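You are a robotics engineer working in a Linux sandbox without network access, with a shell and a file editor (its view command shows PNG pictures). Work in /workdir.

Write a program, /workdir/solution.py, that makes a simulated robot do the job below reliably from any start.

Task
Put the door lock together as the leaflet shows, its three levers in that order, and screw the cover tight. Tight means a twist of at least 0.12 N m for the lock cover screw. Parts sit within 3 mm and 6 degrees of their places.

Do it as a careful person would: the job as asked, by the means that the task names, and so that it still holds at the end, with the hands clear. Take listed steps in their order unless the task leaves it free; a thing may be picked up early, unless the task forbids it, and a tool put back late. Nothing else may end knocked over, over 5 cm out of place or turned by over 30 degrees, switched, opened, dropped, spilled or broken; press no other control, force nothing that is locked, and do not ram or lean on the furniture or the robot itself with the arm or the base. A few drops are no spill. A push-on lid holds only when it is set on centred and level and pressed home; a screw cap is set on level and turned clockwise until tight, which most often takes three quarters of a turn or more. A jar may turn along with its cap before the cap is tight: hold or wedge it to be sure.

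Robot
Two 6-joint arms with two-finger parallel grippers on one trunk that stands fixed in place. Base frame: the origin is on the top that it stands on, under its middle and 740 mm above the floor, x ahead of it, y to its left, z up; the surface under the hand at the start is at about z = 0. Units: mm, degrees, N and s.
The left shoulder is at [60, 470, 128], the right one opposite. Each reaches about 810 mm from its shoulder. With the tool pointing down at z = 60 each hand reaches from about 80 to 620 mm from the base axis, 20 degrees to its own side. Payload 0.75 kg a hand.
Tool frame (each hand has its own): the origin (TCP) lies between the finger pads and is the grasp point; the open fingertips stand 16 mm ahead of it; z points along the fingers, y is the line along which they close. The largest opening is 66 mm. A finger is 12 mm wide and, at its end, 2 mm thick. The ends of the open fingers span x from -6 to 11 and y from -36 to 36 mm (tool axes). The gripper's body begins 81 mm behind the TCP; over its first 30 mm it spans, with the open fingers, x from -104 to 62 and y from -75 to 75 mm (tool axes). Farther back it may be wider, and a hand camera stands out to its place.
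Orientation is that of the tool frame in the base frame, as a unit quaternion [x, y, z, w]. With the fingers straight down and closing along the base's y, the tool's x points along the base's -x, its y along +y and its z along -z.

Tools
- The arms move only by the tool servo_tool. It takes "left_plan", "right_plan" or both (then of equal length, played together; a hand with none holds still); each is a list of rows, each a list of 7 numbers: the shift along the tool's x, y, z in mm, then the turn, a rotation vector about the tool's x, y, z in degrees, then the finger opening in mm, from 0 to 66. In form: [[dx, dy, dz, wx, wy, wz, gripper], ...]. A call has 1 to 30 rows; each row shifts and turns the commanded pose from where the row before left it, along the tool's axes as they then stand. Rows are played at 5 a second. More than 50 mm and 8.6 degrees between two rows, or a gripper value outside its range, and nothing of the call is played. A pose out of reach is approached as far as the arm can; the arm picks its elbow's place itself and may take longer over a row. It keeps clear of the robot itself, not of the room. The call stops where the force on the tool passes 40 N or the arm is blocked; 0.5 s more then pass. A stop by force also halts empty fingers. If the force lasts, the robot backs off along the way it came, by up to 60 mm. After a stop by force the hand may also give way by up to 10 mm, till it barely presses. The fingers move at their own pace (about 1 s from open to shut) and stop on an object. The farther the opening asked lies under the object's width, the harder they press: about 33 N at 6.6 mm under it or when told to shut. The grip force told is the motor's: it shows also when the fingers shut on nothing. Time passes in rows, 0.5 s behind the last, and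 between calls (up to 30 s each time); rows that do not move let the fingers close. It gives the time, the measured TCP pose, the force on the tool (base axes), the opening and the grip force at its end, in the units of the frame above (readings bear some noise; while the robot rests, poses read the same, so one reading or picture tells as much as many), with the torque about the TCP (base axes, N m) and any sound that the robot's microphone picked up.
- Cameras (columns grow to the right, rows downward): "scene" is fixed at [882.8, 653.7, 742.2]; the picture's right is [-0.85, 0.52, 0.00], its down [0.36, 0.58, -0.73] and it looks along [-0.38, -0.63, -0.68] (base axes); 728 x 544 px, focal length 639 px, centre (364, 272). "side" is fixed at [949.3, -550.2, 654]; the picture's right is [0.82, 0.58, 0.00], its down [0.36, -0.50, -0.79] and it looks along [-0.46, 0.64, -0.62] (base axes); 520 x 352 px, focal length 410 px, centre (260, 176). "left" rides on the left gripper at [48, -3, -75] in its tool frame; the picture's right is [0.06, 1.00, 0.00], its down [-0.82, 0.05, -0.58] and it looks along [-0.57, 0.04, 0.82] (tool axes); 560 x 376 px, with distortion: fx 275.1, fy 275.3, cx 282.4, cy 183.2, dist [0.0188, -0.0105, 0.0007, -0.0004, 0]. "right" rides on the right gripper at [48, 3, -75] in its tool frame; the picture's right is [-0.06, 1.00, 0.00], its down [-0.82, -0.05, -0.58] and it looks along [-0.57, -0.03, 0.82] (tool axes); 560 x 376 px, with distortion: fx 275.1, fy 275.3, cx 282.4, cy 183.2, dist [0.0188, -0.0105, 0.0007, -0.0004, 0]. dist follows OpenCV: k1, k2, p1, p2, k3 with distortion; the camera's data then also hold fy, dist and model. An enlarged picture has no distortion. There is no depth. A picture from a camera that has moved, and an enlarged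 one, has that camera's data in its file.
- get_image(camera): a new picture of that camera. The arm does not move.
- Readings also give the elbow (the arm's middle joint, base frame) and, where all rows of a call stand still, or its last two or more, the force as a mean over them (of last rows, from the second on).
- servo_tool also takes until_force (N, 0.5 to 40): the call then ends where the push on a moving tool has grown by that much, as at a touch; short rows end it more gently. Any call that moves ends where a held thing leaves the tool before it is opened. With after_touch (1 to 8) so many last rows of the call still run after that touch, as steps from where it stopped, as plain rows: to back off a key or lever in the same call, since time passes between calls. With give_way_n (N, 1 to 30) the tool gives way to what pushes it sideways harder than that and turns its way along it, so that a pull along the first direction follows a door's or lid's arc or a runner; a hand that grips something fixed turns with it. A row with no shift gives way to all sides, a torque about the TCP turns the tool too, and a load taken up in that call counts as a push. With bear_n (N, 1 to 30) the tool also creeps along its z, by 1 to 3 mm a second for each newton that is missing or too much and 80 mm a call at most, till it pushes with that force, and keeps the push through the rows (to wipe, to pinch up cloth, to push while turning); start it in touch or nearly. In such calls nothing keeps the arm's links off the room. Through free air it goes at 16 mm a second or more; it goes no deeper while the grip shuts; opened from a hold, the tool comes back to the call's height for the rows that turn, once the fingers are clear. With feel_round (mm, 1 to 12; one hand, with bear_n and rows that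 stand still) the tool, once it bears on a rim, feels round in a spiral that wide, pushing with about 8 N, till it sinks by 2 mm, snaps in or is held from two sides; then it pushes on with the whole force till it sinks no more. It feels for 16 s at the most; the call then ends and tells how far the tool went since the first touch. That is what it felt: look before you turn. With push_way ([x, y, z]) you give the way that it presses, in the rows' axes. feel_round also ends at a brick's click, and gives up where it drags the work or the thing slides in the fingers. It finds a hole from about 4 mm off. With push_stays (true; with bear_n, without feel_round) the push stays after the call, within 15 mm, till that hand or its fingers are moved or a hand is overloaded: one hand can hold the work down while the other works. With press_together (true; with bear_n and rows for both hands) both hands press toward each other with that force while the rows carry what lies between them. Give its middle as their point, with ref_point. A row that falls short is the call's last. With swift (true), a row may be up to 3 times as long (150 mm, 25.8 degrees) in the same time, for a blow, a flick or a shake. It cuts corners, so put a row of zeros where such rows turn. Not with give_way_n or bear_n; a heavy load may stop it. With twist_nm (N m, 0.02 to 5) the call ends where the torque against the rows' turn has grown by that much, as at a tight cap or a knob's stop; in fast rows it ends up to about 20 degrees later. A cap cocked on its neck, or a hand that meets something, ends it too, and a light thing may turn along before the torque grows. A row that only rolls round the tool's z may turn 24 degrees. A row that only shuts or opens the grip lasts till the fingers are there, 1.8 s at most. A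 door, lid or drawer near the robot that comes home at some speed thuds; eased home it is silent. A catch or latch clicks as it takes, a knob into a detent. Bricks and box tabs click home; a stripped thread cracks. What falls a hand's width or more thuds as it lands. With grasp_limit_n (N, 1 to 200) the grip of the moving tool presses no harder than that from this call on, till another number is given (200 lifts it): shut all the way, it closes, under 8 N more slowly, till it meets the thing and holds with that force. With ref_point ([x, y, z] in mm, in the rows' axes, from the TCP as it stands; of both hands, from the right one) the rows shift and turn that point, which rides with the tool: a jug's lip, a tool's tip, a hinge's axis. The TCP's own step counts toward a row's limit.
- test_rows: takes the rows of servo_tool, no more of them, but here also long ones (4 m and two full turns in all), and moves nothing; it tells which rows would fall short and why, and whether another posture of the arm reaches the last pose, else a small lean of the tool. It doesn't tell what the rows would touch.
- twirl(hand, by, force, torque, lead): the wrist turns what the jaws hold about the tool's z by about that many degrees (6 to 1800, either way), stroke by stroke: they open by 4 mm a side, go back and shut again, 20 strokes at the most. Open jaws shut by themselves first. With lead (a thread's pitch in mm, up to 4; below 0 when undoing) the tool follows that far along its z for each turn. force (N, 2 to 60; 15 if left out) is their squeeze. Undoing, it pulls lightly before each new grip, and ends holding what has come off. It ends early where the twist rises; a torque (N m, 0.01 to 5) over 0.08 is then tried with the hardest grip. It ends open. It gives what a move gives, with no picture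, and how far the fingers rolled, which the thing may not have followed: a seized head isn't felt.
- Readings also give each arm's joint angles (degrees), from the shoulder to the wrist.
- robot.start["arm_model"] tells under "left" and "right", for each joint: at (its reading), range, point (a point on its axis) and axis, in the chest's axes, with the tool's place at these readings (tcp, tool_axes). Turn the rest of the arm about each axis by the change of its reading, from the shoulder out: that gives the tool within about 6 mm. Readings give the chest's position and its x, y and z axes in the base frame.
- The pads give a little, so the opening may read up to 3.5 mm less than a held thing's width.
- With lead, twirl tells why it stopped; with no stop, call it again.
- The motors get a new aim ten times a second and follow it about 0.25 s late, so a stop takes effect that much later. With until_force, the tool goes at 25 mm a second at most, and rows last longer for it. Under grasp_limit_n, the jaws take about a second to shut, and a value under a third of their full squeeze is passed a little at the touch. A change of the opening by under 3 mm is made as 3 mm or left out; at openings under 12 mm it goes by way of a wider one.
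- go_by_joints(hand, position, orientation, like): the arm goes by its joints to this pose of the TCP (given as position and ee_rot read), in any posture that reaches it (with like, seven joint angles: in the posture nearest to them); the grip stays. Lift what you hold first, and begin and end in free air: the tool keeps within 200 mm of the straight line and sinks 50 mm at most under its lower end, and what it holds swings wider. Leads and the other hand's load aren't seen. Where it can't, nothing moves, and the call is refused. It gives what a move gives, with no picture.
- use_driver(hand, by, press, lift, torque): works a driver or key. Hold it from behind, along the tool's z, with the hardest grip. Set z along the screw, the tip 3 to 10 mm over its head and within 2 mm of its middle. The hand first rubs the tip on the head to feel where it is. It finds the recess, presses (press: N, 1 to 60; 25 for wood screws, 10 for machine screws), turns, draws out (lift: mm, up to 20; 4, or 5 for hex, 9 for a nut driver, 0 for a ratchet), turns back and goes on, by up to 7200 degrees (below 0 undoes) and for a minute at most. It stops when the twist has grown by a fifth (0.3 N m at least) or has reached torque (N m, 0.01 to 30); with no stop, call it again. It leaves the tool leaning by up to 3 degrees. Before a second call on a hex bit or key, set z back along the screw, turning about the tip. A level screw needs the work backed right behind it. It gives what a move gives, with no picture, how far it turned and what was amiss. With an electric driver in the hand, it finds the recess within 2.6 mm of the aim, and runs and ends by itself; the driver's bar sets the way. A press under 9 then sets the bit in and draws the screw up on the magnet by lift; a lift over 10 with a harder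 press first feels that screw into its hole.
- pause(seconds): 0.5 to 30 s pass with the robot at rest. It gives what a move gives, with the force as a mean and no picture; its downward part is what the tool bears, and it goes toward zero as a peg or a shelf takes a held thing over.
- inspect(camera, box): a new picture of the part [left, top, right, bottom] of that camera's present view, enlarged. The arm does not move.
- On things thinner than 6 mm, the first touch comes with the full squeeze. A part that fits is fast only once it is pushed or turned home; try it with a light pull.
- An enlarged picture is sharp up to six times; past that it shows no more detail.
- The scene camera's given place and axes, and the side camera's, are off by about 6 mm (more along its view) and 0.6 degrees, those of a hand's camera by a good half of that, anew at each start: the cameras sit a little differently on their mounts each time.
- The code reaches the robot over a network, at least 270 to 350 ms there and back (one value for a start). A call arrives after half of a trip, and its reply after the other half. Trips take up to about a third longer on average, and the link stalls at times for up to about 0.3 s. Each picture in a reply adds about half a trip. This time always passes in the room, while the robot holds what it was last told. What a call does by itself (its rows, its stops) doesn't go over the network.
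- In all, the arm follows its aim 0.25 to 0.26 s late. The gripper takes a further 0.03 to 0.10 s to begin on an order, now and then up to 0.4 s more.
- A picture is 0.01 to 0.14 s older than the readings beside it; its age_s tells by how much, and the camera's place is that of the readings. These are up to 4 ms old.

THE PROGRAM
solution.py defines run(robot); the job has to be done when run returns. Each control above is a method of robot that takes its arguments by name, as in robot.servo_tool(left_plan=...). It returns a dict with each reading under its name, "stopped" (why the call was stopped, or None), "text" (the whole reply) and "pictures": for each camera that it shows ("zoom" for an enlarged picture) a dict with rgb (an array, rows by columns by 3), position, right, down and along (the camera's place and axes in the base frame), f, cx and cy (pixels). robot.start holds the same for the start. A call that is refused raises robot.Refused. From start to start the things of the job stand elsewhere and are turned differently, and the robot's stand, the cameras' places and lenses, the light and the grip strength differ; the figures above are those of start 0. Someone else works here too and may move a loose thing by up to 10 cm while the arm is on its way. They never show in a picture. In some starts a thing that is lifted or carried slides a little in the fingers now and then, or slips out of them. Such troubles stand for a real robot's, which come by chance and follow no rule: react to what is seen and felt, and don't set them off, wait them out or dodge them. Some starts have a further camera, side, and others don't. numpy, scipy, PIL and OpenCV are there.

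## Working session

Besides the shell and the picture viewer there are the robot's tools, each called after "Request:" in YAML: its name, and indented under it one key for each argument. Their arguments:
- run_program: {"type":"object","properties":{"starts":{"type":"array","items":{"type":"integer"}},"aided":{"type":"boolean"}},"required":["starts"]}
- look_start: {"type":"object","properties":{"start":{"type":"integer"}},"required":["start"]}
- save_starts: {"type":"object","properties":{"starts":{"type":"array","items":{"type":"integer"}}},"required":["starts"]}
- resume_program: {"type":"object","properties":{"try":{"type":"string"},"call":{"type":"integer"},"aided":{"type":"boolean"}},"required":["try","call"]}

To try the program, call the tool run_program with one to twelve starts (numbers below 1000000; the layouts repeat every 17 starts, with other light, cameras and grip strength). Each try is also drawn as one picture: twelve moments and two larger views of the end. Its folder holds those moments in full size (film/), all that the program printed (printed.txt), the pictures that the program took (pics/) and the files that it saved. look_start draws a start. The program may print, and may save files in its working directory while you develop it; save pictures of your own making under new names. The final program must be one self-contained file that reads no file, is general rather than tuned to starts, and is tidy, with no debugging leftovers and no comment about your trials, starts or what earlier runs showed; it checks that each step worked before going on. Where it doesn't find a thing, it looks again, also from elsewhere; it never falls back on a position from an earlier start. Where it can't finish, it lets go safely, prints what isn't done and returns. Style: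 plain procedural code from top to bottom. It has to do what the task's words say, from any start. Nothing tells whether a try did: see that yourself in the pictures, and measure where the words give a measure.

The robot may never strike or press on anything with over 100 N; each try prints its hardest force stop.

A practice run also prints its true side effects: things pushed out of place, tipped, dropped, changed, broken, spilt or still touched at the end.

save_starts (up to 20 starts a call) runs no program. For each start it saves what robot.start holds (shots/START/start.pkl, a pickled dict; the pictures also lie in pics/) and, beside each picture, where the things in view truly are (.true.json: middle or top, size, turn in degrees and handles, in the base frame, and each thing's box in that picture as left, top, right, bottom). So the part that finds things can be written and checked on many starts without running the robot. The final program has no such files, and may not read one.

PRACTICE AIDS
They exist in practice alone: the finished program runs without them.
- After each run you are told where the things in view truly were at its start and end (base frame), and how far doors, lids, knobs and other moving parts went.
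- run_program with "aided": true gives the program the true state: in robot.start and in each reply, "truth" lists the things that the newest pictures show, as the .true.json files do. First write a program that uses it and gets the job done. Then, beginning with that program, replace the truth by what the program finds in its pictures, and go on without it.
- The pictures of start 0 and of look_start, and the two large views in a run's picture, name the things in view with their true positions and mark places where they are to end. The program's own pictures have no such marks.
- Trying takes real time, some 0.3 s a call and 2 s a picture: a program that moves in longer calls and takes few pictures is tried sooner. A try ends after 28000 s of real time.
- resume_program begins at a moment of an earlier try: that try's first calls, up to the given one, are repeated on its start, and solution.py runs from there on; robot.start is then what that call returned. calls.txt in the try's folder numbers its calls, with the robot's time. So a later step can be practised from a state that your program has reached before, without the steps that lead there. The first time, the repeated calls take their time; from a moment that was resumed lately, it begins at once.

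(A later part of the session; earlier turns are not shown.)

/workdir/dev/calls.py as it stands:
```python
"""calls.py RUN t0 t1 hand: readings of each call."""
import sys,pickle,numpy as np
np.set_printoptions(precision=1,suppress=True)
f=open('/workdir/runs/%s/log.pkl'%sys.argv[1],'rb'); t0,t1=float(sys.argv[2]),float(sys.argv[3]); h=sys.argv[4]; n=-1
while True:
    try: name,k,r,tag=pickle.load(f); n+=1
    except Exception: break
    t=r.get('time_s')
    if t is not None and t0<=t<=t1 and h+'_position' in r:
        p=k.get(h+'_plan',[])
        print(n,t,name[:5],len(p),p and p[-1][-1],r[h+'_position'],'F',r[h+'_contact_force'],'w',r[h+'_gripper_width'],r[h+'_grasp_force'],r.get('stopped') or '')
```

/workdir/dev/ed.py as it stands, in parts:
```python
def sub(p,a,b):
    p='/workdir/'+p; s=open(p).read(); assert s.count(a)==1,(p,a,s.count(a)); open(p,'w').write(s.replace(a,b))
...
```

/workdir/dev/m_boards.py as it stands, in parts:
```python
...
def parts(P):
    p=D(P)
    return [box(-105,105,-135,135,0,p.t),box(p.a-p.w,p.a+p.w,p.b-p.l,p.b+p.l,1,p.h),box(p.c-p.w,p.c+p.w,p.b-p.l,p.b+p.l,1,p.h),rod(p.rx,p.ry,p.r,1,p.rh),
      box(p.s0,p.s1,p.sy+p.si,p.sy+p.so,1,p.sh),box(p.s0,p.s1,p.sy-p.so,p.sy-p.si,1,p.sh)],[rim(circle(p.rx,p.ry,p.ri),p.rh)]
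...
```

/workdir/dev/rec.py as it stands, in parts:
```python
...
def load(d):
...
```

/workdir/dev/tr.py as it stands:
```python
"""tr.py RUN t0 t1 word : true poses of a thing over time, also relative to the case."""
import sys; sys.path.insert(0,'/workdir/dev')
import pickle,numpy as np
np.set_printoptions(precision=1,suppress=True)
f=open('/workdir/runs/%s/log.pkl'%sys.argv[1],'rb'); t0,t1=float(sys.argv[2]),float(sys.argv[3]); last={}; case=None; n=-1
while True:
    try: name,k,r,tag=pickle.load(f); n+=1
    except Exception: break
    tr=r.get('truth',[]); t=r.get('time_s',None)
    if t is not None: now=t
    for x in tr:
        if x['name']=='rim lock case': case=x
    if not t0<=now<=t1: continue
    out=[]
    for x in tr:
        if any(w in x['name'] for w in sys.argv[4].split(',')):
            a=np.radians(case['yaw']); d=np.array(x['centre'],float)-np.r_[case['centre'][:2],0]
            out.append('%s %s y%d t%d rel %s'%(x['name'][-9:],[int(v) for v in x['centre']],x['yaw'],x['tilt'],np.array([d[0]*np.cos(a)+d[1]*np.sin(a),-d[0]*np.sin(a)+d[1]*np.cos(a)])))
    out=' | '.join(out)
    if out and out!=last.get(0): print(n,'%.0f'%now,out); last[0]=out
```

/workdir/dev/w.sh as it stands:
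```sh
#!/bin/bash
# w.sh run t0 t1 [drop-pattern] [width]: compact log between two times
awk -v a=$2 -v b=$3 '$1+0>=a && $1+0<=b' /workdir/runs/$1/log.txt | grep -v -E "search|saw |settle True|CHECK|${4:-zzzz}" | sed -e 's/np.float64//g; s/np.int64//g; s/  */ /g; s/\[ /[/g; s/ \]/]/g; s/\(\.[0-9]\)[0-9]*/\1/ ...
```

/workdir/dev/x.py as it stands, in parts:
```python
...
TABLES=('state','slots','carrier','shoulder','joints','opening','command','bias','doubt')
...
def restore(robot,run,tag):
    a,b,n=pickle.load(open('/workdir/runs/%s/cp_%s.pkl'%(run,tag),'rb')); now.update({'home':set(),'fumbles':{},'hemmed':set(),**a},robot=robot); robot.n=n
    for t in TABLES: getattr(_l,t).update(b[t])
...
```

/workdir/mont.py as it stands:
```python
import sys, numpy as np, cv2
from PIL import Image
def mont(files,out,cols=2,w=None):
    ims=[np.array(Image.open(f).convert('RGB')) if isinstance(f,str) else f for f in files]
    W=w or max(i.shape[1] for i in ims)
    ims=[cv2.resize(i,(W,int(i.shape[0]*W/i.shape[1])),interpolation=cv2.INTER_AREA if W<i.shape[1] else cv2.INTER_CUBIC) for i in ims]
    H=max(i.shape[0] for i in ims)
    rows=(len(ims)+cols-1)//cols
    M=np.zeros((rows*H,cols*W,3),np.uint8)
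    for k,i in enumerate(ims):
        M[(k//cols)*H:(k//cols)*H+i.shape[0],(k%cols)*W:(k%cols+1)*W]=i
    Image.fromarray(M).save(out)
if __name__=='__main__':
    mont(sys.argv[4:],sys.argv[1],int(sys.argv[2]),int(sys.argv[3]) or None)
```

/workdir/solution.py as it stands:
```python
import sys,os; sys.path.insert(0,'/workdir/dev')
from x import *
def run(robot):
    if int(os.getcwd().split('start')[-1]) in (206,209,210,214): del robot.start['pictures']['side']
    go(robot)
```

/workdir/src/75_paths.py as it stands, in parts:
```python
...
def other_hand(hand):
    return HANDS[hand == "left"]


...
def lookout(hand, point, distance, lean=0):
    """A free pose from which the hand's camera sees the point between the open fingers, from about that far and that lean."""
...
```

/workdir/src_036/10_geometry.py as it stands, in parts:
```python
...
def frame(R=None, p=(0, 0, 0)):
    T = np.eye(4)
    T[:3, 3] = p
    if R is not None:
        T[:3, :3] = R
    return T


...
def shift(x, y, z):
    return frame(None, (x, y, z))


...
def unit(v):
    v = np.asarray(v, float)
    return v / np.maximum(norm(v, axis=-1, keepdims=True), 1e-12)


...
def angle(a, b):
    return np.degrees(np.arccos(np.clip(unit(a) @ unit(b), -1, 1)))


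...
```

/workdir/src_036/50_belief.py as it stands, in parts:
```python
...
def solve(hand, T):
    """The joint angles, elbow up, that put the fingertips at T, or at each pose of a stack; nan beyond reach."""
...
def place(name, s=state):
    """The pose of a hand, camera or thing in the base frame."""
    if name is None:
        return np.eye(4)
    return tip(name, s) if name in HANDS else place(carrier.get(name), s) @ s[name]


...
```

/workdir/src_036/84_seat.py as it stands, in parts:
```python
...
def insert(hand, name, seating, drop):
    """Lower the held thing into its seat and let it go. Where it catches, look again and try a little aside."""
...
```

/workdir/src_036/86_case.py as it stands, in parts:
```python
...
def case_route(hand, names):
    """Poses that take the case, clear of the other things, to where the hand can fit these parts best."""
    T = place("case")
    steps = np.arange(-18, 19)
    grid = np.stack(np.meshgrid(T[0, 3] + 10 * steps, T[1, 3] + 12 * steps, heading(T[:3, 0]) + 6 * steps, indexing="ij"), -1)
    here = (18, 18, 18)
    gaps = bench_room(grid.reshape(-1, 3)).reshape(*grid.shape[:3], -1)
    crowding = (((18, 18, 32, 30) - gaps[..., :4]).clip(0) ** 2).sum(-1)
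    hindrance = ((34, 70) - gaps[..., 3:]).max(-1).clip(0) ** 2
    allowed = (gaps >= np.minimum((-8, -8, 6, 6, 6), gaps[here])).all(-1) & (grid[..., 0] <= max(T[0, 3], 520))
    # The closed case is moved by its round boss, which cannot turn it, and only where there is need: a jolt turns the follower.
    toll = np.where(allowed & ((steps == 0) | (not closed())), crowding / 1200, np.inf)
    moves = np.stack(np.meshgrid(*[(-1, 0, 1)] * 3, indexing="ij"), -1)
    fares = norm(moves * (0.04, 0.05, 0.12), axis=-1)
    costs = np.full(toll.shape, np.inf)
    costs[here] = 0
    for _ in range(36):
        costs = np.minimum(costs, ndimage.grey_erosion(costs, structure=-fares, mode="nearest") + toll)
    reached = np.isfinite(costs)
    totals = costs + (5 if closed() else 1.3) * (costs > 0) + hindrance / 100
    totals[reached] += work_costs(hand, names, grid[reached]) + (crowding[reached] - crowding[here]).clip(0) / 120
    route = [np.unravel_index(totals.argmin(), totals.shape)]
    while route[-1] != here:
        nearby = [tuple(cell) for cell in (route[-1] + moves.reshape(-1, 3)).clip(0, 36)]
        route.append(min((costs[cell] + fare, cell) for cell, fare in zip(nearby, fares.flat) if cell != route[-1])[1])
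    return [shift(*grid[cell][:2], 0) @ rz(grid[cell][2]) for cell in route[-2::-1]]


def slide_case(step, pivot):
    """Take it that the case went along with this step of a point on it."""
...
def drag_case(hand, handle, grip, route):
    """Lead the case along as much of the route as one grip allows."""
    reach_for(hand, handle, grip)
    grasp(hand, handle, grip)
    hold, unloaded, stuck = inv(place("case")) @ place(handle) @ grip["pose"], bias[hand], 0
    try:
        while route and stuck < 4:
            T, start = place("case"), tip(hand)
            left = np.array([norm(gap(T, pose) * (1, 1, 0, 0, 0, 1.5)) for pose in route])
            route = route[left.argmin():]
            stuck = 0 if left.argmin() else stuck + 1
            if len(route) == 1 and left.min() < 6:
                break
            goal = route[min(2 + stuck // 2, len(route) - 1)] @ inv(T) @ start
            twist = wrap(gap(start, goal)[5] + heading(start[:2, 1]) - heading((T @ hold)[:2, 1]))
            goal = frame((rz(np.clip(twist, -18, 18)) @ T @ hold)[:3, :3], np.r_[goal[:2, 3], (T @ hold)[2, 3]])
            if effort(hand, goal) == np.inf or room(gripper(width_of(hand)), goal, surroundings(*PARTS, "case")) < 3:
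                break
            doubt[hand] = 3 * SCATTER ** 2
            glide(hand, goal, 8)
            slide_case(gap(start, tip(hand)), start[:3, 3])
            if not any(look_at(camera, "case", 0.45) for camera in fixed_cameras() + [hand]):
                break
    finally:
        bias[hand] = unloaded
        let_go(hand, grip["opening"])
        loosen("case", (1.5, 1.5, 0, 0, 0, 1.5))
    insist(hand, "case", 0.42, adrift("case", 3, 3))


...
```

```bash
cd /workdir; cat > /tmp/tw.py <<'E'
import sys,glob,pickle,json; sys.path.insert(0,'/workdir/dev')
import rec, numpy as np
from scipy.spatial.transform import Rotation as Ro
wrap=lambda a:(a+180)%360-180
for spec in sys.argv[1:]:
    d,t0,t1,h=spec.split(',')
    L=rec.load('/workdir/runs/'+d); R=None; out=[]; last=None
    for name,kw,r,tag in L:
        if 'left_ee_rot' in r: R=r
        if name!='inspect' or not float(t0)<R['time_s']<float(t1): continue
        ts={t['name']:t for t in r.get('truth',[])}
        c,f=ts.get('rim lock case'),ts.get('spindle follower')
        if c and R is not last:
            last=R
            M=Ro.from_quat(R[h+'_ee_rot']).as_matrix(); hy=np.degrees(np.arctan2(M[1,1],M[0,1]))
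            out.append('%d: c%s y%d tw%d w%.1f z%.0f F%s Mz%.2f f%s'%(R['time_s'],np.int32(c['centre']).tolist(),c['yaw'],(hy-c['yaw']+45)%90-45,R[h+'_gripper_width'],R[h+'_position'][2],np.int32(R[h+'_contact_force']).tolist(),R[h+'_wrist_torque'][2],f and int(wrap(f['yaw']-c['yaw'])%180)))
    print(d); print('\n'.join(out).replace(', ',','))
E
grep -E "DRAG " runs/036_start208/log.txt runs/035_start193/log.txt | cut -c1-120; python /tmp/tw.py 036_start204,614,648,left
```

```text
runs/036_start208/log.txt: 202.3 DRAG right case [494.64  -9.86 -13.12] -> [394.64 -57.86  -1.12] 10
runs/036_start208/log.txt: 474.1 DRAG right case [389.95 -52.55  -0.4 ] -> [399.95 -28.55  -0.4 ] 2
runs/036_start208/log.txt: 830.0 DRAG left case [400.91 -30.86  -0.91] -> [370.91  41.14  89.09] 15
runs/036_start208/log.txt: 860.8 DRAG left case [402.4  -43.47   8.02] -> [372.4   40.53  86.02] 13
runs/036_start208/log.txt: 902.3 DRAG left case [395.09 -25.95  24.48] -> [365.09  46.05  84.48] 11
runs/035_start193/log.txt: 145.3 DRAG right case [ 507.23   21.64 -168.66] -> [397.23  21.64  89.34] 17
runs/035_start193/log.txt: 181.4 DRAG right case [438.47  31.35 124.84] -> [418.47  19.35  76.84] 8
runs/035_start193/log.txt: 713.8 DRAG left case [417.86  21.53  76.51] -> [417.86 105.53 178.51] 18
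runs/035_start193/log.txt: 762.1 DRAG left case [425.51  48.75 121.48] -> [ 415.51  108.75 -178.52] 11
runs/035_start193/log.txt: 796.0 DRAG left case [428.07  40.17 137.17] -> [408.07 112.17 179.17] 8
036_start204
616: c[395,10,25] y-107 tw2 w2.9 z52 F[-7,5,1] Mz0.43 f46
619: c[405,19,25] y-116 tw3 w2.8 z52 F[-7,0,0] Mz0.20 f46
622: c[417,24,25] y-121 tw3 w2.8 z52 F[-12,3,1] Mz0.02 f46
625: c[431,32,25] y-130 tw3 w2.8 z52 F[-9,1,1] Mz0.32 f46
628: c[442,29,25] y-140 tw0 w3.1 z52 F[-9,7,0] Mz0.51 f46
631: c[442,29,25] y-140 tw-1 w3.6 z52 F[-6,10,1] Mz0.47 f47
633: c[442,25,25] y-143 tw-6 w4.7 z52 F[-4,12,0] Mz0.51 f47
636: c[441,19,25] y-147 tw-9 w5.6 z52 F[-2,10,0] Mz0.44 f47
639: c[415,22,25] y-165 tw3 w3.7 z52 F[8,-2,-1] Mz0.42 f47
641: c[396,38,25] y-175 tw2 w2.8 z52 F[9,-10,0] Mz0.37 f88
644: c[383,54,25] y179 tw2 w2.8 z52 F[8,-11,0] Mz0.39 f91
646: c[383,55,25] y179 tw2 w2.8 z52 F[3,-9,-2] Mz0.21 f91
```

```bash
cd /workdir; python /tmp/tw.py 036_start208,840,945,left 035_start193,770,822,left; grep -E "observe" runs/036_start204/log.txt | awk '$1>636 && $1<645' | cut -c1-60
```

```text
036_start208
847: c[407,-36,25] y4 tw10 w5.8 z47 F[-5,11,0] Mz-0.38 f45
850: c[407,-38,25] y5 tw14 w6.8 z48 F[-4,12,1] Mz-0.40 f46
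852: c[408,-39,25] y6 tw14 w6.8 z48 F[-5,12,0] Mz-0.41 f46
855: c[408,-42,25] y8 tw13 w6.5 z48 F[-3,12,0] Mz-0.37 f47
860: c[408,-42,25] y8 tw13 w12.2 z88 F[-1,0,-2] Mz0.06 f47
868: c[408,-42,25] y8 tw-1 w66.0 z96 F[-3,2,1] Mz0.03 f47
871: c[408,-42,25] y8 tw0 w12.6 z64 F[1,-1,1] Mz0.05 f47
882: c[405,-35,25] y15 tw8 w5.4 z51 F[6,-7,0] Mz-0.39 f46
885: c[404,-30,25] y19 tw11 w6.1 z51 F[6,-7,0] Mz-0.40 f47
887: c[404,-30,25] y19 tw15 w7.1 z52 F[4,-6,0] Mz-0.42 f47
889: c[404,-30,25] y19 tw15 w7.1 z52 F[4,-5,0] Mz-0.44 f47
891: c[402,-27,25] y22 tw12 w6.5 z52 F[7,-7,0] Mz-0.38 f47
894: c[402,-27,25] y22 tw15 w7.1 z52 F[0,1,0] Mz-0.45 f47
896: c[400,-25,25] y25 tw13 w6.8 z52 F[7,-6,0] Mz-0.36 f47
902: c[400,-25,25] y25 tw13 w11.9 z94 F[0,0,-2] Mz-0.04 f47
908: c[400,-25,25] y25 tw-1 w66.0 z98 F[-7,7,0] Mz0.02 f47
910: c[400,-25,25] y25 tw-2 w18.0 z66 F[7,-8,0] Mz0.05 f47
920: c[401,-11,25] y36 tw1 w3.4 z53 F[2,-10,1] Mz-0.32 f47
923: c[425,-2,25] y53 tw-2 w3.1 z54 F[0,-7,0] Mz-0.22 f47
926: c[421,10,25] y65 tw0 w3.4 z54 F[6,-8,1] Mz-0.31 f47
929: c[411,17,25] y75 tw-1 w3.1 z54 F[6,-6,0] Mz-0.29 f48
932: c[387,32,25] y88 tw-4 w3.1 z53 F[7,-7,0] Mz0.25 f48
935: c[378,40,25] y92 tw-12 w4.8 z53 F[8,-10,1] Mz0.36 f48
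938: c[378,41,25] y92 tw-19 w6.8 z53 F[7,-10,0] Mz0.45 f58
940: c[378,41,25] y92 tw-21 w7.8 z53 F[7,-10,0] Mz0.49 f58
942: c[378,41,25] y92 tw-21 w7.5 z53 F[0,-3,8] Mz0.30 f58
944: c[378,41,25] y92 tw-21 w7.5 z53 F[-1,-1,6] Mz0.37 f58
035_start193
771: c[425,46,25] y121 tw0 w65.4 z98 F[-5,4,-1] Mz-0.07 f44
774: c[425,46,25] y121 tw1 w18.0 z70 F[0,0,2] Mz0.03 f44
782: c[426,45,25] y123 tw16 w6.2 z53 F[4,0,0] Mz-0.79 f44
784: c[426,35,25] y132 tw11 w5.3 z53 F[3,0,-4] Mz-0.58 f44
787: c[428,36,25] y135 tw15 w6.2 z54 F[1,-1,-5] Mz-0.68 f43
790: c[428,36,25] y135 tw19 w6.8 z54 F[2,-2,-3] Mz-0.68 f44
796: c[428,37,25] y137 tw17 w18.0 z96 F[0,0,-2] Mz-0.01 f43
805: c[428,37,25] y137 tw1 w66.0 z100 F[4,-3,0] Mz0.07 f43
807: c[428,37,25] y137 tw1 w18.3 z70 F[0,0,2] Mz0.04 f43
815: c[425,38,25] y142 tw12 w5.3 z53 F[-1,1,-5] Mz-0.56 f44
818: c[438,59,25] y160 tw1 w2.8 z52 F[4,-6,-3] Mz-0.25 f27
821: c[434,89,25] y173 tw2 w2.8 z51 F[5,-7,-5] Mz-0.31 f28
 636.6   observe #141 case scene True 
 639.1   observe #142 case scene True 
 641.9   observe #143 case scene True 
 644.5   observe #144 case scene True 
```

```bash
cd /workdir; cat > /tmp/e.py <<'E'
import sys; sys.path.insert(0,'/workdir/dev')
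from ed import *
sub('src/86_case.py','''    route = [np.unravel_index(totals.argmin(), totals.shape)]
    while route[-1] != here:
        nearby = [tuple(cell) for cell in (route[-1] + moves.reshape(-1, 3)).clip(0, 36)]
        route.append(min((costs[cell] + fare, cell) for cell, fare in zip(nearby, fares.flat) if cell != route[-1])[1])
''','''    route = [np.unravel_index(totals.argmin(), totals.shape)]
    line = unit(np.subtract(route[0], here))
    while route[-1] != here:
        # Of equal ways take the straightest: the case turns most easily while it slides.
        nearby = (route[-1] + moves.reshape(-1, 3)).clip(0, 36)
        prices = costs[tuple(nearby.T)] + fares.ravel() + 0.01 * norm(np.cross(nearby - here, line), axis=1)
        route.append(tuple(nearby[np.where((nearby == route[-1]).all(1), np.inf, prices).argmin()]))
''')
sub('src/86_case.py','''            goal = frame((rz(np.clip(twist, -18, 18)) @ T @ hold)''','''            # More twist would prise the jaws open, and their snapping back would shake the parts.
            goal = frame((rz(np.clip(twist, -8, 8)) @ T @ hold)''')
E
python /tmp/e.py; for s in "211 165 182" "211 255 292" "206 640 670" "206 705 722" "205 185 197" "205 370 381"; do set -- $s; echo "## $s"; bash dev/w.sh 036_start$1 $2 $3 "sink|at seat|drag step" | cut -c1-110 | awk '!(/!!/ && $1==p){print} {p=(/!!/?$1:"")}'; done;  python dev/moved.py 036 | cut -c1-250
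```

```text
## 211 165 182
165 #24 case scene True 
168 #25 case scene True 
171 #26 case scene True 
174 #27 case scene True 
180 #28 case right False share 0.1 len 4508
180 !! drag_case the case is not where it was
180 LOCATE case [473.5 27.4 -0]
## 211 255 292
255 #45 parts board right True 
255 #46 latch right True 
255 best_grip right latch 1.3 w 8.1 23 lean 15 [-12. -0. 2.1]
260 #47 latch right True 
262 #48 latch right True 
270 grasp right [374.7 -147.3 11.9] F [0.6 0.6 3.] M [-0 0 0] w 7.4 32.8 None
272 #49 latch right True 
272 seat_plan latch cost 0 drop 0 lean 0
277 #50 latch right True 
277 #51 case right False share 0.2 len 2491
277 !! look_at_seat the case is not where it was
280 put_plan latch cost 3 [410. -425.1 0.5 0. 0.]
280 PUT DOWN latch [410. -425.1 0.5 0. 0.]
## 206 640 670
647 #106 case right True 
647 #107 dead bolt right True 
647 REVIEW dead bolt True [-0 -0.2 1.3 -1 -2.8 0.1]
647 ==== 5 fitting the brass lever real 969
655 #108 parts board right True 
655 #109 brass lever right False share 0 len 0
655 !! examine the brass lever is not where it was
655 LOCATE brass lever [525.7 -284.2 3.8]
657 #110 parts board right True 
657 ENTER #111 brass lever right [534.7 -273.8 17 89.9 0.1]
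661 #112 parts board right True 
661 #113 brass lever right True 
661 best_grip right brass lever 1 w 20.2 35 lean 0 [-17. 0. -2.]
667 #114 brass lever right True 
669 #115 brass lever right True 
## 206 705 722
711 #123 case right True 
711 #124 brass lever right True 
711 #125 case scene True 
711 #126 brass lever scene True 
711 REVIEW brass lever True [0.3 0.1 -0 -1.4 0 -1.4]
711 ==== 6 fitting the blued lever real 1045
719 #127 parts board right True 
719 #128 blued lever right False share 0 len 0
719 !! examine the blued lever is not where it was
719 LOCATE blued lever [480.4 -284.3 3.9]
721 #129 parts board right True 
721 ENTER #130 blued lever right [489.5 -273.9 16.9 89.9 0]
## 205 185 197
190 #34 parts board right True 
190 #35 latch right True 
190 best_grip right latch 0 w 8.1 23 lean 0 [-12. 0. 2.1]
196 #36 latch right False share 0 len 1020
196 !! bring_in the latch is not where it was
196 LOCATE latch [378.1 -235.6 8.8]
## 205 370 381
371 #76 case right True 
371 #77 spring right True 
371 #78 case scene True 
371 #79 spring scene True 
371 #80 case side True 
371 #81 spring side True 
371 REVIEW spring True [0.6 0 2.1 -0 -0.6 -0.9]
371 ==== 4 fitting the dead bolt real 635
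380 #82 dead bolt right False share 0 len 1287
380 !! examine the dead bolt is not where it was
380 LOCATE dead bolt [519.1 -99.6 53.8]
36_start204 
36_start205 leaf 166-168 [-2, 0, 0] | cove 168-168 [-1, 2, 0] | leaf 168-171 [-2, 1, -1] | cove 1174-1178 [0, 2, 0] | cove 1212-1216 [-2, 3, 0] | cove 1491-1493 [0, 2, -1]
36_start206 part 535-536 [2, 2, -1]
36_start207 part 745-747 [-1, -3, 0] | cove 1039-1042 [-1, 3, -1] | cove 1664-1668 [-2, 5, 0]
36_start208 part 529-531 [-1, -2, 1] | cove 1782-1783 [-2, 1, 0]
36_start209 
36_start210 part 393-395 [5, 2, 1] | cove 691-693 [-1, 2, 0]
36_start211 part 519-520 [-2, -2, 1]
36_start214 leaf 170-194 [-1, -3, 0] | leaf 194-197 [0, -3, 0] | leaf 197-199 [0, -3, 0] | leaf 217-219 [-10, 0, -1] | leaf 219-222 [-17, 3, -2] | leaf 222-225 [-9, 1, -2] | leaf 225-225 [-2, 1, 0] | leaf 225-227 [-2, 0, 0] | leaf 230-233 [3, -2, -2]
36_start215 leaf 407-411 [-7, -1, -2] | cove 843-844 [2, -4, 0]
36_start217 cove 1377-1379 [-2, 1, 0]
36_start219 
```

```bash
cd /workdir; python dev/tr.py 036_start211 150 300 "rim lock case" | cut -c1-60 | awk '{$1="";print}' | uniq -f1 | tr '\n' '|'; echo; bash dev/w.sh 036_start211 140 200 "sink|at seat" | cut -c1-110 | awk '!(/!!/ && $1==p){print} {p=(/!!/?$1:"")}' | grep -v "scene True"; for s in "209 1005 1045" "210 1005 1040" "219 755 790" "205 990 1020"; do set -- $s; echo "## $s"; bash dev/w.sh 036_start$1 $2 $3 "sink|at seat|drag step" | cut -c1-110 | awk '!(/!!/ && $1==p){print} {p=(/!!/?$1:"")}' | grep -v -E "#[0-9]+ .* True"; done
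```

```text
 150 lock case [528, 20, 25] y-164 t0 rel [-0. 0.]| 157 lock case [528, 20, 25] y-165 t0 rel [-0. 0.]| 159 lock case [520, 18, 25] y180 t0 rel [ 0. -0.]| 162 lock case [512, 19, 25] y166 t0 rel [ 0. -0.]| 165 lock case [498, 23, 28] y153 t2 rel [ 0. -0.]| 169 lock case [503, 25, 32] y142 t5 rel [ 0. -0.]| 172 lock case [503, 20, 33] y128 t5 rel [ 0. -0.]| 175 lock case [477, 27, 37] y116 t8 rel [ 0. -0.]| 175 lock case [478, 27, 37] y116 t8 rel [ 0. -0.]| 177 lock case [474, 26, 35] y115 t7 rel [ 0. -0.]| 179 lock case [472, 28, 25] y116 t0 rel [ 0. -0.]| 221 lock case [473, 28, 25] y116 t0 rel [ 0. -0.]| 224 lock case [457, 12, 25] y98 t0 rel [ 0. -0.]| 224 lock case [457, 12, 25] y97 t0 rel [ 0. -0.]| 226 lock case [442, 9, 25] y95 t0 rel [ 0. -0.]| 229 lock case [424, 15, 25] y98 t0 rel [ 0. -0.]| 229 lock case [423, 15, 25] y98 t0 rel [ 0. -0.]| 232 lock case [402, 14, 25] y92 t0 rel [ 0. -0.]| 235 lock case [382, 14, 25] y92 t0 rel [ 0. -0.]| 235 lock case [380, 15, 25] y92 t0 rel [ 0. -0.]| 238 lock case [361, 7, 26] y86 t1 rel [0. 0.]| 238 lock case [360, 7, 26] y86 t1 rel [0. 0.]| 240 lock case [359, 6, 25] y86 t0 rel [0. 0.]|
142 DRAG right case [529.8 26.8 -164.1] -> [369.8 14.8 87.9] 24
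147 #20 case right True 
150 #21 case right True 
156 grasp right [471.4 -16.5 34.1] F [-0.1 -0.2 -0.4] M [0.2 -0 0] w 2.9 32.7 None
159 drag step [-15.9 14 -17.9] case [527.2 21.9 178.1] F [8.2 4.7 -0.5]
162 drag step [-11.2 18.4 -14.3] case [516.6 26.1 165.9] F [6.7 3.8 0.4]
165 drag step [-13.8 18.9 -12.7] case [502.3 29.9 153.9] F [-3.4 -5. -6.8]
168 drag step [7.6 15.4 -12.4] case [504.6 29.4 141.9] F [-4. -5.8 -6.3]
171 drag step [6.4 9.7 -12.7] case [503.1 24.7 131.3] F [-4.9 -7.9 -7.5]
174 drag step [-15.7 18.9 -11.5] case [477.9 30.6 120.2] F [-3.4 -7.4 -7.6]
180 #28 case right False share 0.1 len 4508
180 !! drag_case the case is not where it was
180 LOCATE case [473.5 27.4 -0]
193 ENTER #29 case left [477.6 31.4 0 116.2 0]
193 best_grip left case 4.9 w 3 18 lean 30 [26.5 -45.5 33.9]
193 best_grip right case 1.9 w 3 18 lean 20 [-27.6 45.5 33.4]
## 209 1005 1045
1028 #239 second screw left False share 0 len 958
1028 !! bring_in the second screw is not where it was
1028 LOCATE second screw [478.4 254.3 2.1]
1034 ENTER #241 second screw left [412.6 260.8 1.9 41.8 74.9]
1038 best_grip left second screw 3 w 9 18 lean 35 [-0. -0.4 11.2]
## 210 1005 1040
1009 stroke 310 w 7.8 z 46.5 [([456, 108, 44], 144, 0)] ([424, 108, 25], -175, 0)
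1024 !! send the left arm was stopped: stopped in row 12 (left hand): the held thing left the tool; the comman
1029 ==== 10 fitting the second screw real 1863
1034 best_grip left second screw inf
1034 best_grip left second screw 6.5 w 9 24 lean 14 [0.1 -0.6 11.7]
## 219 755 790
761 grasp left [559.7 365.4 20.6] F [-5.2 0.1 0.3] M [0. -0 0] w 21.6 32.9 None
764 seat_plan cover cost 0 drop 0 lean 0
770 !! send the left arm was stopped: stopped in row 22 (left hand): the held thing left the tool; the command
770 LOCATE cover [444.6 146.7 93]
771 ENTER #171 cover left [483 183.5 27.2 131.5 22.8]
771 best_grip left case 1.6 w 3 12 lean 10 [-31.2 45.5 33.1]
771 best_grip right case 2.1 w 3 12 lean 20 [-27.6 45.5 33.4]
771 DRAG left case [406.4 81.6 87.5] -> [376.4 33.6 87.5] 4
## 205 990 1020
1007 #271 first screw left False share 0.2 len 949
1007 !! review the first screw is not where it was
1007 LOCATE first screw [459.9 48.9 40.8]
1013 #273 first screw left False share 0.2 len 683
1013 #274 first screw left False share 0.3 len 534
1013 #275 first screw left False share 0.3 len 440
1013 ENTER #276 first screw left [462.6 57.8 48.2 -84 74.4]
```

```bash
cd /workdir; python dev/calls.py 036_start211 155 178 right | cut -c1-120; python - <<'E'
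import sys; sys.path.insert(0,'/workdir/dev')
import rec, numpy as np
for name,kw,r,tag in rec.load('/workdir/runs/036_start211'):
    if name=='servo_tool' and 155<r['time_s']<178: print(round(r['time_s']),r['right_joint angles'],r['text'][:0], np.array(kw['right_plan']).sum(0).round(0)[:6])
E
cat > /tmp/lift.py <<'E'
import sys,glob; sys.path.insert(0,'/workdir/dev')
import rec, numpy as np
for d in sorted(glob.glob('/workdir/runs/%s*'%sys.argv[1])):
    out=[];R=None;ws=[]
    for name,kw,r,tag in rec.load(d):
        if 'left_ee_rot' in r: R=r
        for t in r.get('truth',[]):
            if t['name']=='rim lock case' and t['tilt']>=2 and (not out or R['time_s']-out[-1][0]>20): out.append((round(R['time_s']),t['tilt']))
    print(d[-3:],out,end='; ')
E
python /tmp/lift.py 036; python /tmp/lift.py 035
```

```text
93 155.4 servo 2 12.0 [470.5, -27.6, 60.3] F [3.9, 3.1, 0.2] w 11.8 0.0 
94 156.8 servo 1 0.0 [470.2, -27.9, 60.6] F [-0.1, -0.2, -0.4] w 2.9 32.7 
95 159.2 servo 7 0.0 [453.0, -12.5, 56.0] F [8.2, 4.7, -0.5] w 3.2 32.8 
97 162.3 servo 6 0.0 [441.6, 6.2, 52.2] F [6.7, 3.8, 0.4] w 3.2 33.1 
99 165.4 servo 6 0.0 [428.5, 24.7, 54.7] F [-3.4, -5.0, -6.8] w 3.8 32.9 
101 168.6 servo 6 0.0 [436.7, 39.5, 59.0] F [-4.0, -5.8, -6.3] w 4.5 32.6 
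103 171.7 servo 5 0.0 [443.4, 49.1, 58.3] F [-4.9, -7.9, -7.5] w 4.8 32.3 
105 174.8 servo 5 0.0 [427.5, 67.9, 62.0] F [-3.4, -7.4, -7.6] w 4.8 33.4 
107 177.2 servo 2 0.0 [425.1, 68.0, 59.2] F [1.6, 2.2, -5.5] w 4.5 32.9 
155 [38.4, 49.5, 0.0, 48.8, 28.7, 73.2, -72.1]  [-1.  1.  0. -0.  0.  1.]
157 [38.4, 49.5, 0.0, 48.8, 28.7, 73.4, -72.0]  [0. 0. 0. 0. 0. 0.]
159 [42.7, 42.1, 0.0, 63.2, 24.6, 57.1, -53.7]  [-19.  21.  13.   9.  -0.  16.]
162 [47.1, 40.3, 0.0, 67.2, 17.2, 48.6, -32.9]  [-17.  11.   6.   7.  -1.  13.]
165 [51.9, 39.9, 0.0, 67.2, 6.0, 45.6, -9.3]  [-10.  12.  11.   7.  -0.  11.]
169 [54.7, 43.1, 0.0, 60.7, -4.9, 48.3, 11.8]  [-16.  -2.   4.   7.  -1.  11.]
172 [57.2, 47.6, 0.0, 52.6, -14.8, 54.3, 31.2]  [-11.   8.   3.   7.  -1.  11.]
175 [61.3, 52.8, 0.0, 42.2, -21.1, 63.4, 47.3]  [ 1. 20. -6.  6. -1. 11.]
177 [61.3, 52.9, 0.0, 42.3, -20.3, 63.6, 47.8]  [11. -0.  6. -0.  2.  1.]
204 []; 205 []; 206 []; 207 []; 208 []; 209 []; 210 [(264, 2)]; 211 [(165, 2)]; 214 [(637, 2), (852, 2)]; 215 []; 217 []; 219 []; 188 []; 193 []; 194 []; 195 []; 196 []; 197 []; 198 [(306, 2)]; 199 []; 200 []; 201 []; 202 [(1302, 7), (1323, 2), (1365, 8), (1427, 8), (1463, 10), (1507, 2), (1561, 2), (1584, 2), (1608, 2), (1630, 2), (1664, 2), (1684, 2), (1719, 2), (1740, 2), (1762, 2), (1785, 2), (1806, 2), (1831, 2), (1852, 2), (1872, 2), (1893, 2), (1914, 2), (1938, 2), (1958, 2), (1979, 2), (2000, 2), (2023, 2), (2046, 2), (2069, 2), (2092, 2), (2115, 2), (2136, 2), (2160, 2)]; 203 []; 
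```

```bash
cd /workdir; bash dev/w.sh 036_start211 236 256 "sink|at seat" | cut -c1-110;  bash dev/w.sh 036_start211 281 345 "sink|at seat" | cut -c1-110 | grep -E "ENTER|LOCATE|DRAG"; grep -E "saw case" runs/036_start211/log.txt | awk '$1>190 && $1<345' | sed 's/  */ /g' | cut -c1-120; python mont.py m1.png 3 500 runs/036_start211/v0{29,42,43,44,50,51}.jpg
```

```text
237 drag step [-23 -3.8 -5.5] case [363.8 11.3 86.8] F [6.2 5.3 1.]
237 #37 case scene True 
243 #38 case right True 
243 DRAGGED [363.6 6.3 87]
243 #39 case scene True 
243 #40 parts board scene True 
243 #41 tool board scene True 
243 #42 case side True 
243 #43 parts board side True 
243 #44 tool board side True 
255 #45 parts board right True 
255 #46 latch right True 
255 best_grip right latch 1.3 w 8.1 23 lean 15 [-12. -0. 2.1]
292 LOCATE case [364.4 9.7 0]
299 ENTER #52 case left [364 6.4 0.1 86.9 0]
299 LOCATE latch [407.4 -425.9 0.6]
314 ENTER #53 latch right [412.2 -411.6 2.6 1.1 3.7]
 193.2 saw case left step [0. 0. 0. 0. 0. 0.] surprise 0 support 0.64
 211.7 saw case right step [-9.73 10.73 3.12 3.59 2.01 0.12] surprise 56 support 0.46
 214.3 saw case right step [ 1.53 -0.6 -0.12 4.83 1.98 1.68] surprise 178 support 0.45
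 223.6 saw case scene step [-5.25 4.17 -5.91 -0.85 -0.36 1.32] surprise 24 support 0.56
 226.3 saw case scene step [-3.08 -3.56 -5.36 -0.72 -0.27 -0.83] surprise 10 support 0.56
 229.3 saw case scene step [-3.65 -2.72 -5.11 -0.63 -0.21 0.53] surprise 8 support 0.57
 232.2 saw case scene step [-4.32 -2.49 -5.13 -0.54 -0.15 0.34] surprise 6 support 0.59
 235.1 saw case scene step [-5.16 -1.64 -4.84 -0.48 -0.13 0.5 ] surprise 5 support 0.59
 237.8 saw case scene step [-2.72 -2.43 -3.65 -0.45 -0.66 0.18] surprise 15 support 0.52
 243.9 saw case right step [-3.56 -1.63 -0.92 1.96 1.87 -0.38] surprise 49 support 0.64
 243.9 saw case scene step [-3.48 1.5 -3.89 -0.36 -0.01 -0.01] surprise 6 support 0.66
 243.9 saw case side step [-3.57 3.03 -8.32 -0.14 0.08 -0.74] surprise 3 support 0.78
 299.9 saw case left step [0. 0. 0. 0. 0. 0.] surprise 0 support 0.60
 338.5 saw case right step [-7.44 7.58 -4.25 1.02 1.88 -0.71] surprise 43 support 0.16
 341.9 saw case right step [ 1.75 -0.47 0.29 2.18 1.15 1.95] surprise 141 support 0.29
```

View /workdir/m1.png

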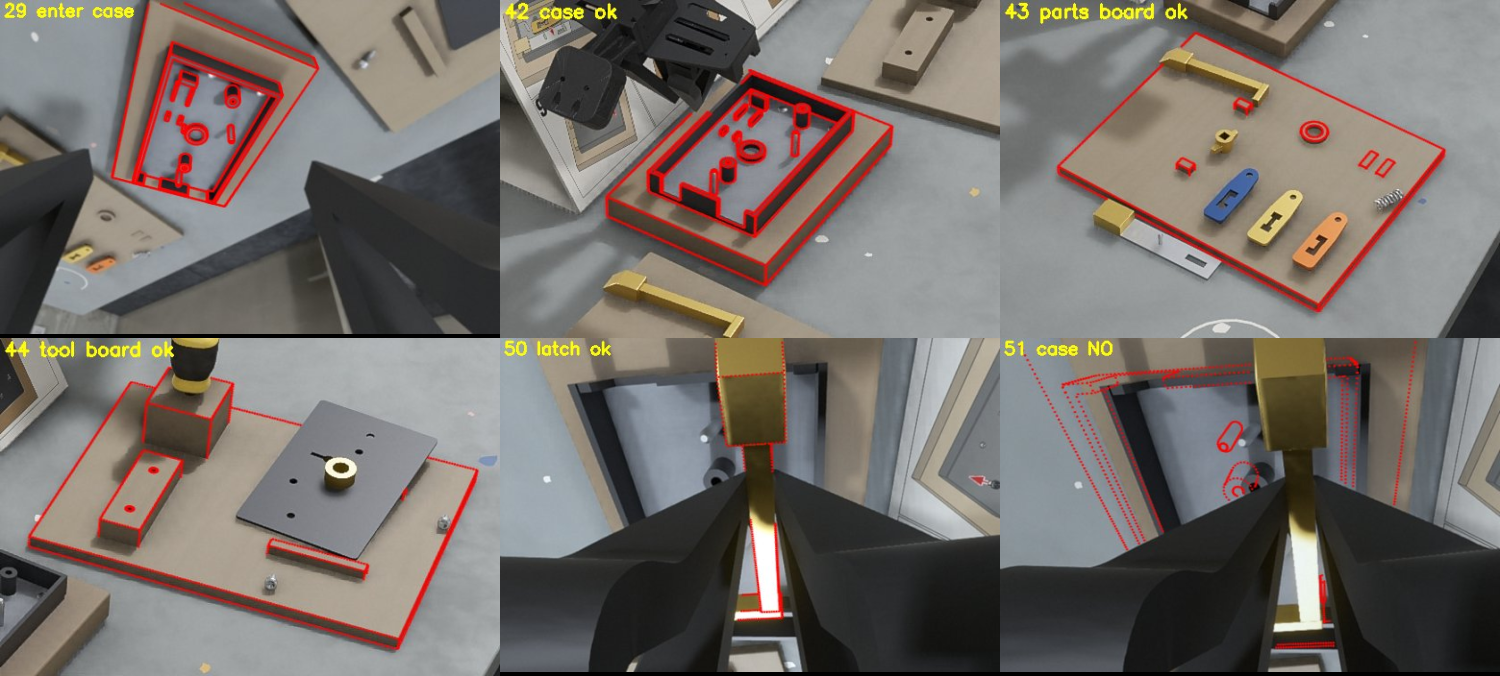

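```bash
cd /workdir; grep -E "saw .* right" runs/036_start211/log.txt | awk '$1<480' | sed 's/  */ /g; s/\[ /[/; s/surprise/s/; s/support//; s/saw //; s/ right step//' | cut -c1-90; python - <<'E'
import os,sys; os.chdir('/tmp'); sys.path.insert(0,'/workdir/dev')
import x; from x import *
class R: pass
for cp in ('1','2','4','8'):
    restore(R(),'036_start211',cp); print(cp,state['right'][:12].round(1),np.sqrt(np.diag(now['cov'])[slots['right'][:6]]).round(2))
E
echo; for d in runs/036_*; do echo -n "${d##*start}:"; grep -E "saw (case|parts board|tool board) (left|right)" $d/log.txt | awk '{for(i=1;i<=NF;i++) if($i=="surprise" && $(i+1)>30) printf "%d/%d ",$1,$(i+1)}' | cut -c1-150; echo; done | grep -v "^$"
```

```text
 147.9 case [-2.85 -9.57 7.14 -2.72 1.74 -0.71] s 11  0.40
 150.3 case [-0.12 0.97 0.5 1.65 0.42 -0.02] s 28  0.36
 211.7 case [-9.73 10.73 3.12 3.59 2.01 0.12] s 56  0.46
 214.3 case [1.53 -0.6 -0.12 4.83 1.98 1.68] s 178  0.45
 243.9 case [-3.56 -1.63 -0.92 1.96 1.87 -0.38] s 49  0.64
 255.8 parts board [-12.22 14.77 -2.15 -0.32 0.32 0.26] s 148  0.36
 255.8 latch [-8.7 13.44 0.83 16.97 2.73 0.8 ] s 306  0.77
 260.4 latch [9.04 -10.56 1.32 -3.06 -2.14 -2.14] s 132  0.75
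 262.6 latch [-0.46 -3.08 -2.62 -6.3 -0.13 0.02] s 52  0.81
 272.4 latch [-1.62 -0.64 -3.54 0.25 -0.54 -0.14] s 8  0.71
 277.4 latch [-0.06 0. 0.33 -0.15 -0.16 0.17] s 1  0.77
 314.6 latch [0. 0. 0. 0. 0. 0.] s 0  0.86
 317.7 latch [-1.16 -0.53 -1.3 1.65 0.13 -0.07] s 12  0.80
 322.2 latch [-1.63 -11.05 -0.68 -3.43 2.19 -1.05] s 117  0.83
 324.6 latch [-1.11 -2.13 -4.04 -0.55 -2.64 -0.05] s 30  0.81
 333.2 latch [-0.96 0.19 0.94 -0.61 -0.39 0.23] s 1  0.81
 338.5 latch [-0.06 0.32 -0.44 1.04 0.75 0.11] s 1  0.84
 338.5 case [-7.44 7.58 -4.25 1.02 1.88 -0.71] s 43  0.16
 341.9 latch [-0.18 -0.51 1.31 -1.27 0.03 -0.26] s 3  0.80
 341.9 case [1.75 -0.47 0.29 2.18 1.15 1.95] s 141  0.29
 359.8 latch [-0.33 -0.59 1.56 -0.1 1.28 -0.02] s 3  0.77
 359.8 case [0.03 0.26 -0.27 1.54 0.91 0.12] s 56  0.30
 375.0 case [-2.8 3.09 -1.61 2.13 1.49 0.08] s 106  0.37
 375.0 latch [1. 0.11 1.5 -0.37 1.31 0.09] s 2  0.88
 379.6 parts board [8.65 -9.23 0.93 2.34 0.33 1.04] s 144  0.40
 379.6 follower [-0.01 -3.92 -1.09 0.73 0.06 1.66] s 8  0.75
 383.3 follower [-2.04 -1.66 -2.86 1.64 0.92 0.34] s 10  0.70
 385.5 follower [0.25 -1.24 -1.61 1.27 0.32 -0. ] s 12  0.62
 393.2 follower [-1.05 -0.06 -1.27 1.03 -0.61 -0.26] s 2  0.66
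 399.2 follower [0.02 -0.08 -0.53 0.07 0.16 0.37] s 0  0.75
 399.2 case [-1.04 0.31 -0.47 1.71 0.87 -0.3 ] s 34  0.45
 402.3 follower [0.02 -0.1 -0. -0.31 0.08 0.1 ] s 0  0.80
 402.3 case [0.32 4.36 -0.65 0.88 0.45 -0.07] s 78  0.60
 416.7 follower [-0.07 0.18 0.15 0.58 0.19 0.21] s 0  0.84
 416.7 case [0.29 -0.02 -0.18 0.59 0.3 -0.09] s 7  0.67
 425.1 case [-0.31 0.72 -0.28 0.38 0.22 0.23] s 3  0.70
 425.1 follower [-0.14 0.21 -0.62 0.46 0.96 0.67] s 0  0.85
 431.1 parts board [0.27 -1.22 0.31 0.3 0.31 -1.21] s 12  0.36
 431.1 spring [2.57 4.03 -5.43 2.75 -1.43 2.05] s 11  0.40
 439.7 spring [-1.11 -6.09 -4.19 1.04 -0.54 0.71] s 14  0.49
 442.2 spring [-0.58 -2.74 -3.14 0.96 -0.49 0.15] s 9  0.43
 457.7 spring [-1.61 -1.67 -2.76 -0.12 0.08 -0.89] s 3  0.44
 462.8 spring [-0.06 -1.15 -1.85 -0.18 0.01 -0.51] s 1  0.56
 462.8 case [-3.75 3.78 -0.83 0.64 1.37 0.03] s 26  0.60
 466.0 spring [-0.13 -0.67 -1.27 0.49 -0.01 0.47] s 1  0.63
 466.0 case [0.21 -0.25 0.65 0.08 0.8 0.1 ] s 13  0.59
1 [0. 0. 0. 0. 0. 0. 0. 0. 0. 0. 0. 0.] [1. 1. 1. 3. 3. 3.]
2 [ 0.9  0.5 -1.3 -3.5 -0.9 -1.   0.  -0.5  0.1  0.   0.6  0. ] [0.16 0.45 0.5  0.14 0.25 0.32]
4 [ 1.4  1.2 -1.9 -4.4 -0.5  0.4  0.  -0.1 -0.3  0.   0.6  0. ] [0.13 0.36 0.4  0.1  0.19 0.19]
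8 [ 1.7  1.  -1.9 -5.3 -0.4  1.2  0.  -0.1 -0.7  0.   0.7  0. ] [0.12 0.27 0.32 0.07 0.13 0.15]

204:
205:1572/43 
206:
207:1100/49 
208:
209:
210:785/42 
211:211/56 214/178 243/49 255/148 338/43 341/141 359/56 375/106 379/144 399/34 402/78 507/86 527/90 530/32 558/91 614/31 734/40 782/133 
214:316/33 411/174 
215:156/74 
217:
219:
```

```bash
cd /workdir; bash dev/w.sh 036_start211 24 141 "sink|at seat|ENTER" | cut -c1-110; for d in runs/03[56]_*; do echo -n "${d##*start}:"; grep -E "observe" $d/log.txt | grep -E "(left|right)" | head -3 | awk '{printf "%s/%s/%s%s ", substr($4,1,1), substr($(NF>9?NF-5:NF-1),1,1), ($0~/False/?"NO":"ok"), ($0~/False/?$(NF-2):"")}'; echo -n "  "; done; python mont.py m1.png 3 500 runs/036_start211/v0{17,20,21}.jpg
```

```text
92 #15 tool board left True 
95 #16 case left True 
105 #17 parts board right False share 0.3 len 1363
113 #18 first screw left True 
116 #19 second screw left True 
116 ==== 1 fitting the latch real 263
116 best_grip left case 8.9 w 3 18 lean 30 [71.5 -26.5 33.9]
116 best_grip right case 4.9 w 3 12 lean 30 [71.5 26.5 33.9]
188:t/l/ok c/r/ok p/r/ok   193:t/l/ok c/l/ok p/r/ok   194:t/l/ok c/l/ok p/r/ok   195:t/l/ok c/l/ok p/r/ok   196:t/l/ok c/l/ok p/r/ok   197:t/l/ok c/l/ok p/r/ok   198:t/l/ok c/l/ok p/r/NO0.27   199:t/l/ok c/l/ok p/r/ok   200:t/l/ok c/l/ok p/r/ok   201:t/l/ok c/l/ok p/r/ok   202:t/l/ok c/l/ok p/r/ok   203:t/l/ok c/l/ok p/r/ok   204:t/l/ok c/l/ok p/r/ok   205:t/l/ok c/r/ok p/r/ok   206:t/l/ok c/l/ok p/r/ok   207:t/l/ok c/l/ok p/r/ok   208:t/l/ok c/r/ok p/r/ok   209:t/l/ok c/l/ok p/r/NO0.32   210:t/l/ok c/l/ok p/r/ok   211:t/l/ok c/l/ok p/r/NO0.34   214:t/l/ok c/l/ok p/r/ok   215:t/l/ok c/l/ok p/r/NO0.30   217:t/l/ok c/l/ok p/r/ok   219:t/l/ok c/l/ok p/r/ok   
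```

View /workdir/m1.png

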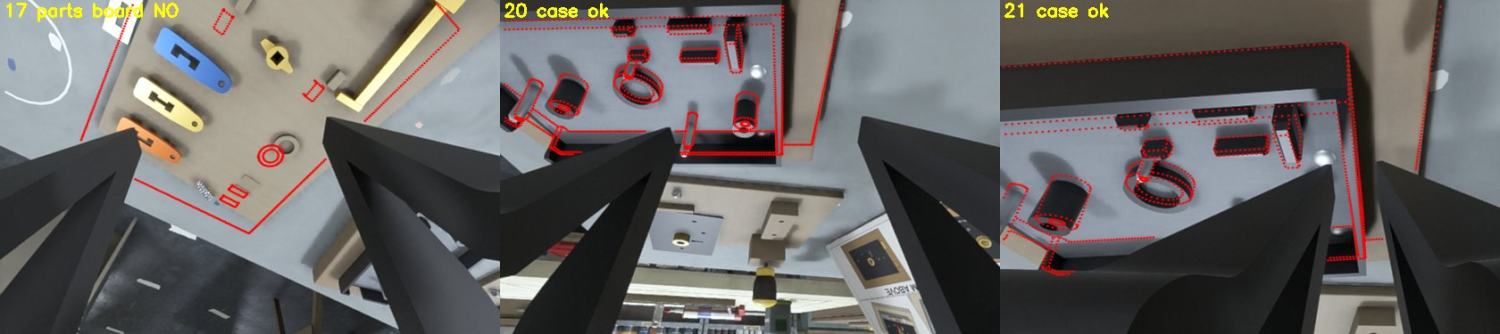

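```bash
cd /workdir; for d in runs/03[456]_*; do grep -E "saw case (left|right)" $d/log.txt | head -1 | awk '{printf "%s ", $NF}'; done; echo; cat > /tmp/t10.py <<'E'
import os,sys,glob; os.chdir('/tmp'); sys.path.insert(0,'/workdir/dev')
import x; from x import *
x.log=lambda *a: None
class R: pass
for d in sorted(glob.glob('/workdir/runs/03[56]_*')):
    for t in TABLES: getattr(x._l,t).clear()
    now.clear(); restore(R(),os.path.basename(d),'1'); out=[]
    for hand in HANDS:
        other=other_hand(hand); joints[other]=solve(other,shift(330, 560 * np.sign(shoulder[other][1, 3]), 200) @ DOWN)
        for lean in (0,25,45):
            try:
                T=lookout(hand,place('case')[:3,3]+20*UP,250,lean); out.append('%d/%d'%(angle(T[:3,2],-UP),norm((T@state[hand+' camera'])[:3,3]-place('case')[:3,3])))
            except Trouble: out.append('X')
    print(d[-3:],*out,end=' | ')
E
python /tmp/t10.py
```

```text
0.59 0.57 0.62 0.70 0.75 0.71 0.73 0.68 0.66 0.65 0.75 0.68 0.52 0.55 0.50 0.70 0.73 0.76 0.61 0.63 0.73 0.55 0.68 0.60 0.65 0.72 0.71 0.51 0.75 0.62 0.72 0.56 0.69 0.65 0.53 0.66 
188 15/266 24/264 32/262 7/267 24/264 48/258 | 193 15/266 24/264 32/262 24/264 24/264 32/262 | 194 15/266 24/264 32/262 23/264 23/264 39/260 | 195 7/267 24/264 32/262 24/264 24/264 32/262 | 196 7/267 24/264 32/262 15/266 24/264 32/262 | 197 24/264 24/264 32/262 24/264 24/264 32/262 | 198 7/267 24/264 48/258 15/266 24/264 32/262 | 199 7/267 24/264 32/262 15/266 24/264 32/262 | 200 15/266 24/264 32/262 24/264 24/264 32/262 | 201 7/267 24/264 32/262 24/264 24/264 32/262 | 202 15/266 24/264 32/262 15/266 24/264 32/262 | 203 7/267 24/264 32/262 15/266 24/264 31/262 | 204 15/266 24/264 32/262 15/266 24/264 32/262 | 205 15/266 24/264 32/262 7/267 24/264 32/262 | 206 7/267 24/264 32/262 15/266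 24/264 32/262 | 207 15/266 24/264 32/262 32/262 32/262 32/262 | 208 15/266 24/264 32/262 15/266 24/264 32/262 | 209 0/268 24/264 32/262 24/264 24/264 32/262 | 210 15/266 24/264 32/262 23/264 23/264 32/262 | 211 24/264 24/264 32/262 24/264 24/264 32/262 | 214 15/266 24/264 32/262 24/264 24/264 32/262 | 215 7/267 24/264 32/262 15/266 24/264 32/262 | 217 15/266 24/264 32/262 24/264 24/264 32/262 | 219 15/266 24/264 32/262 15/266 24/264 32/262 | 
```

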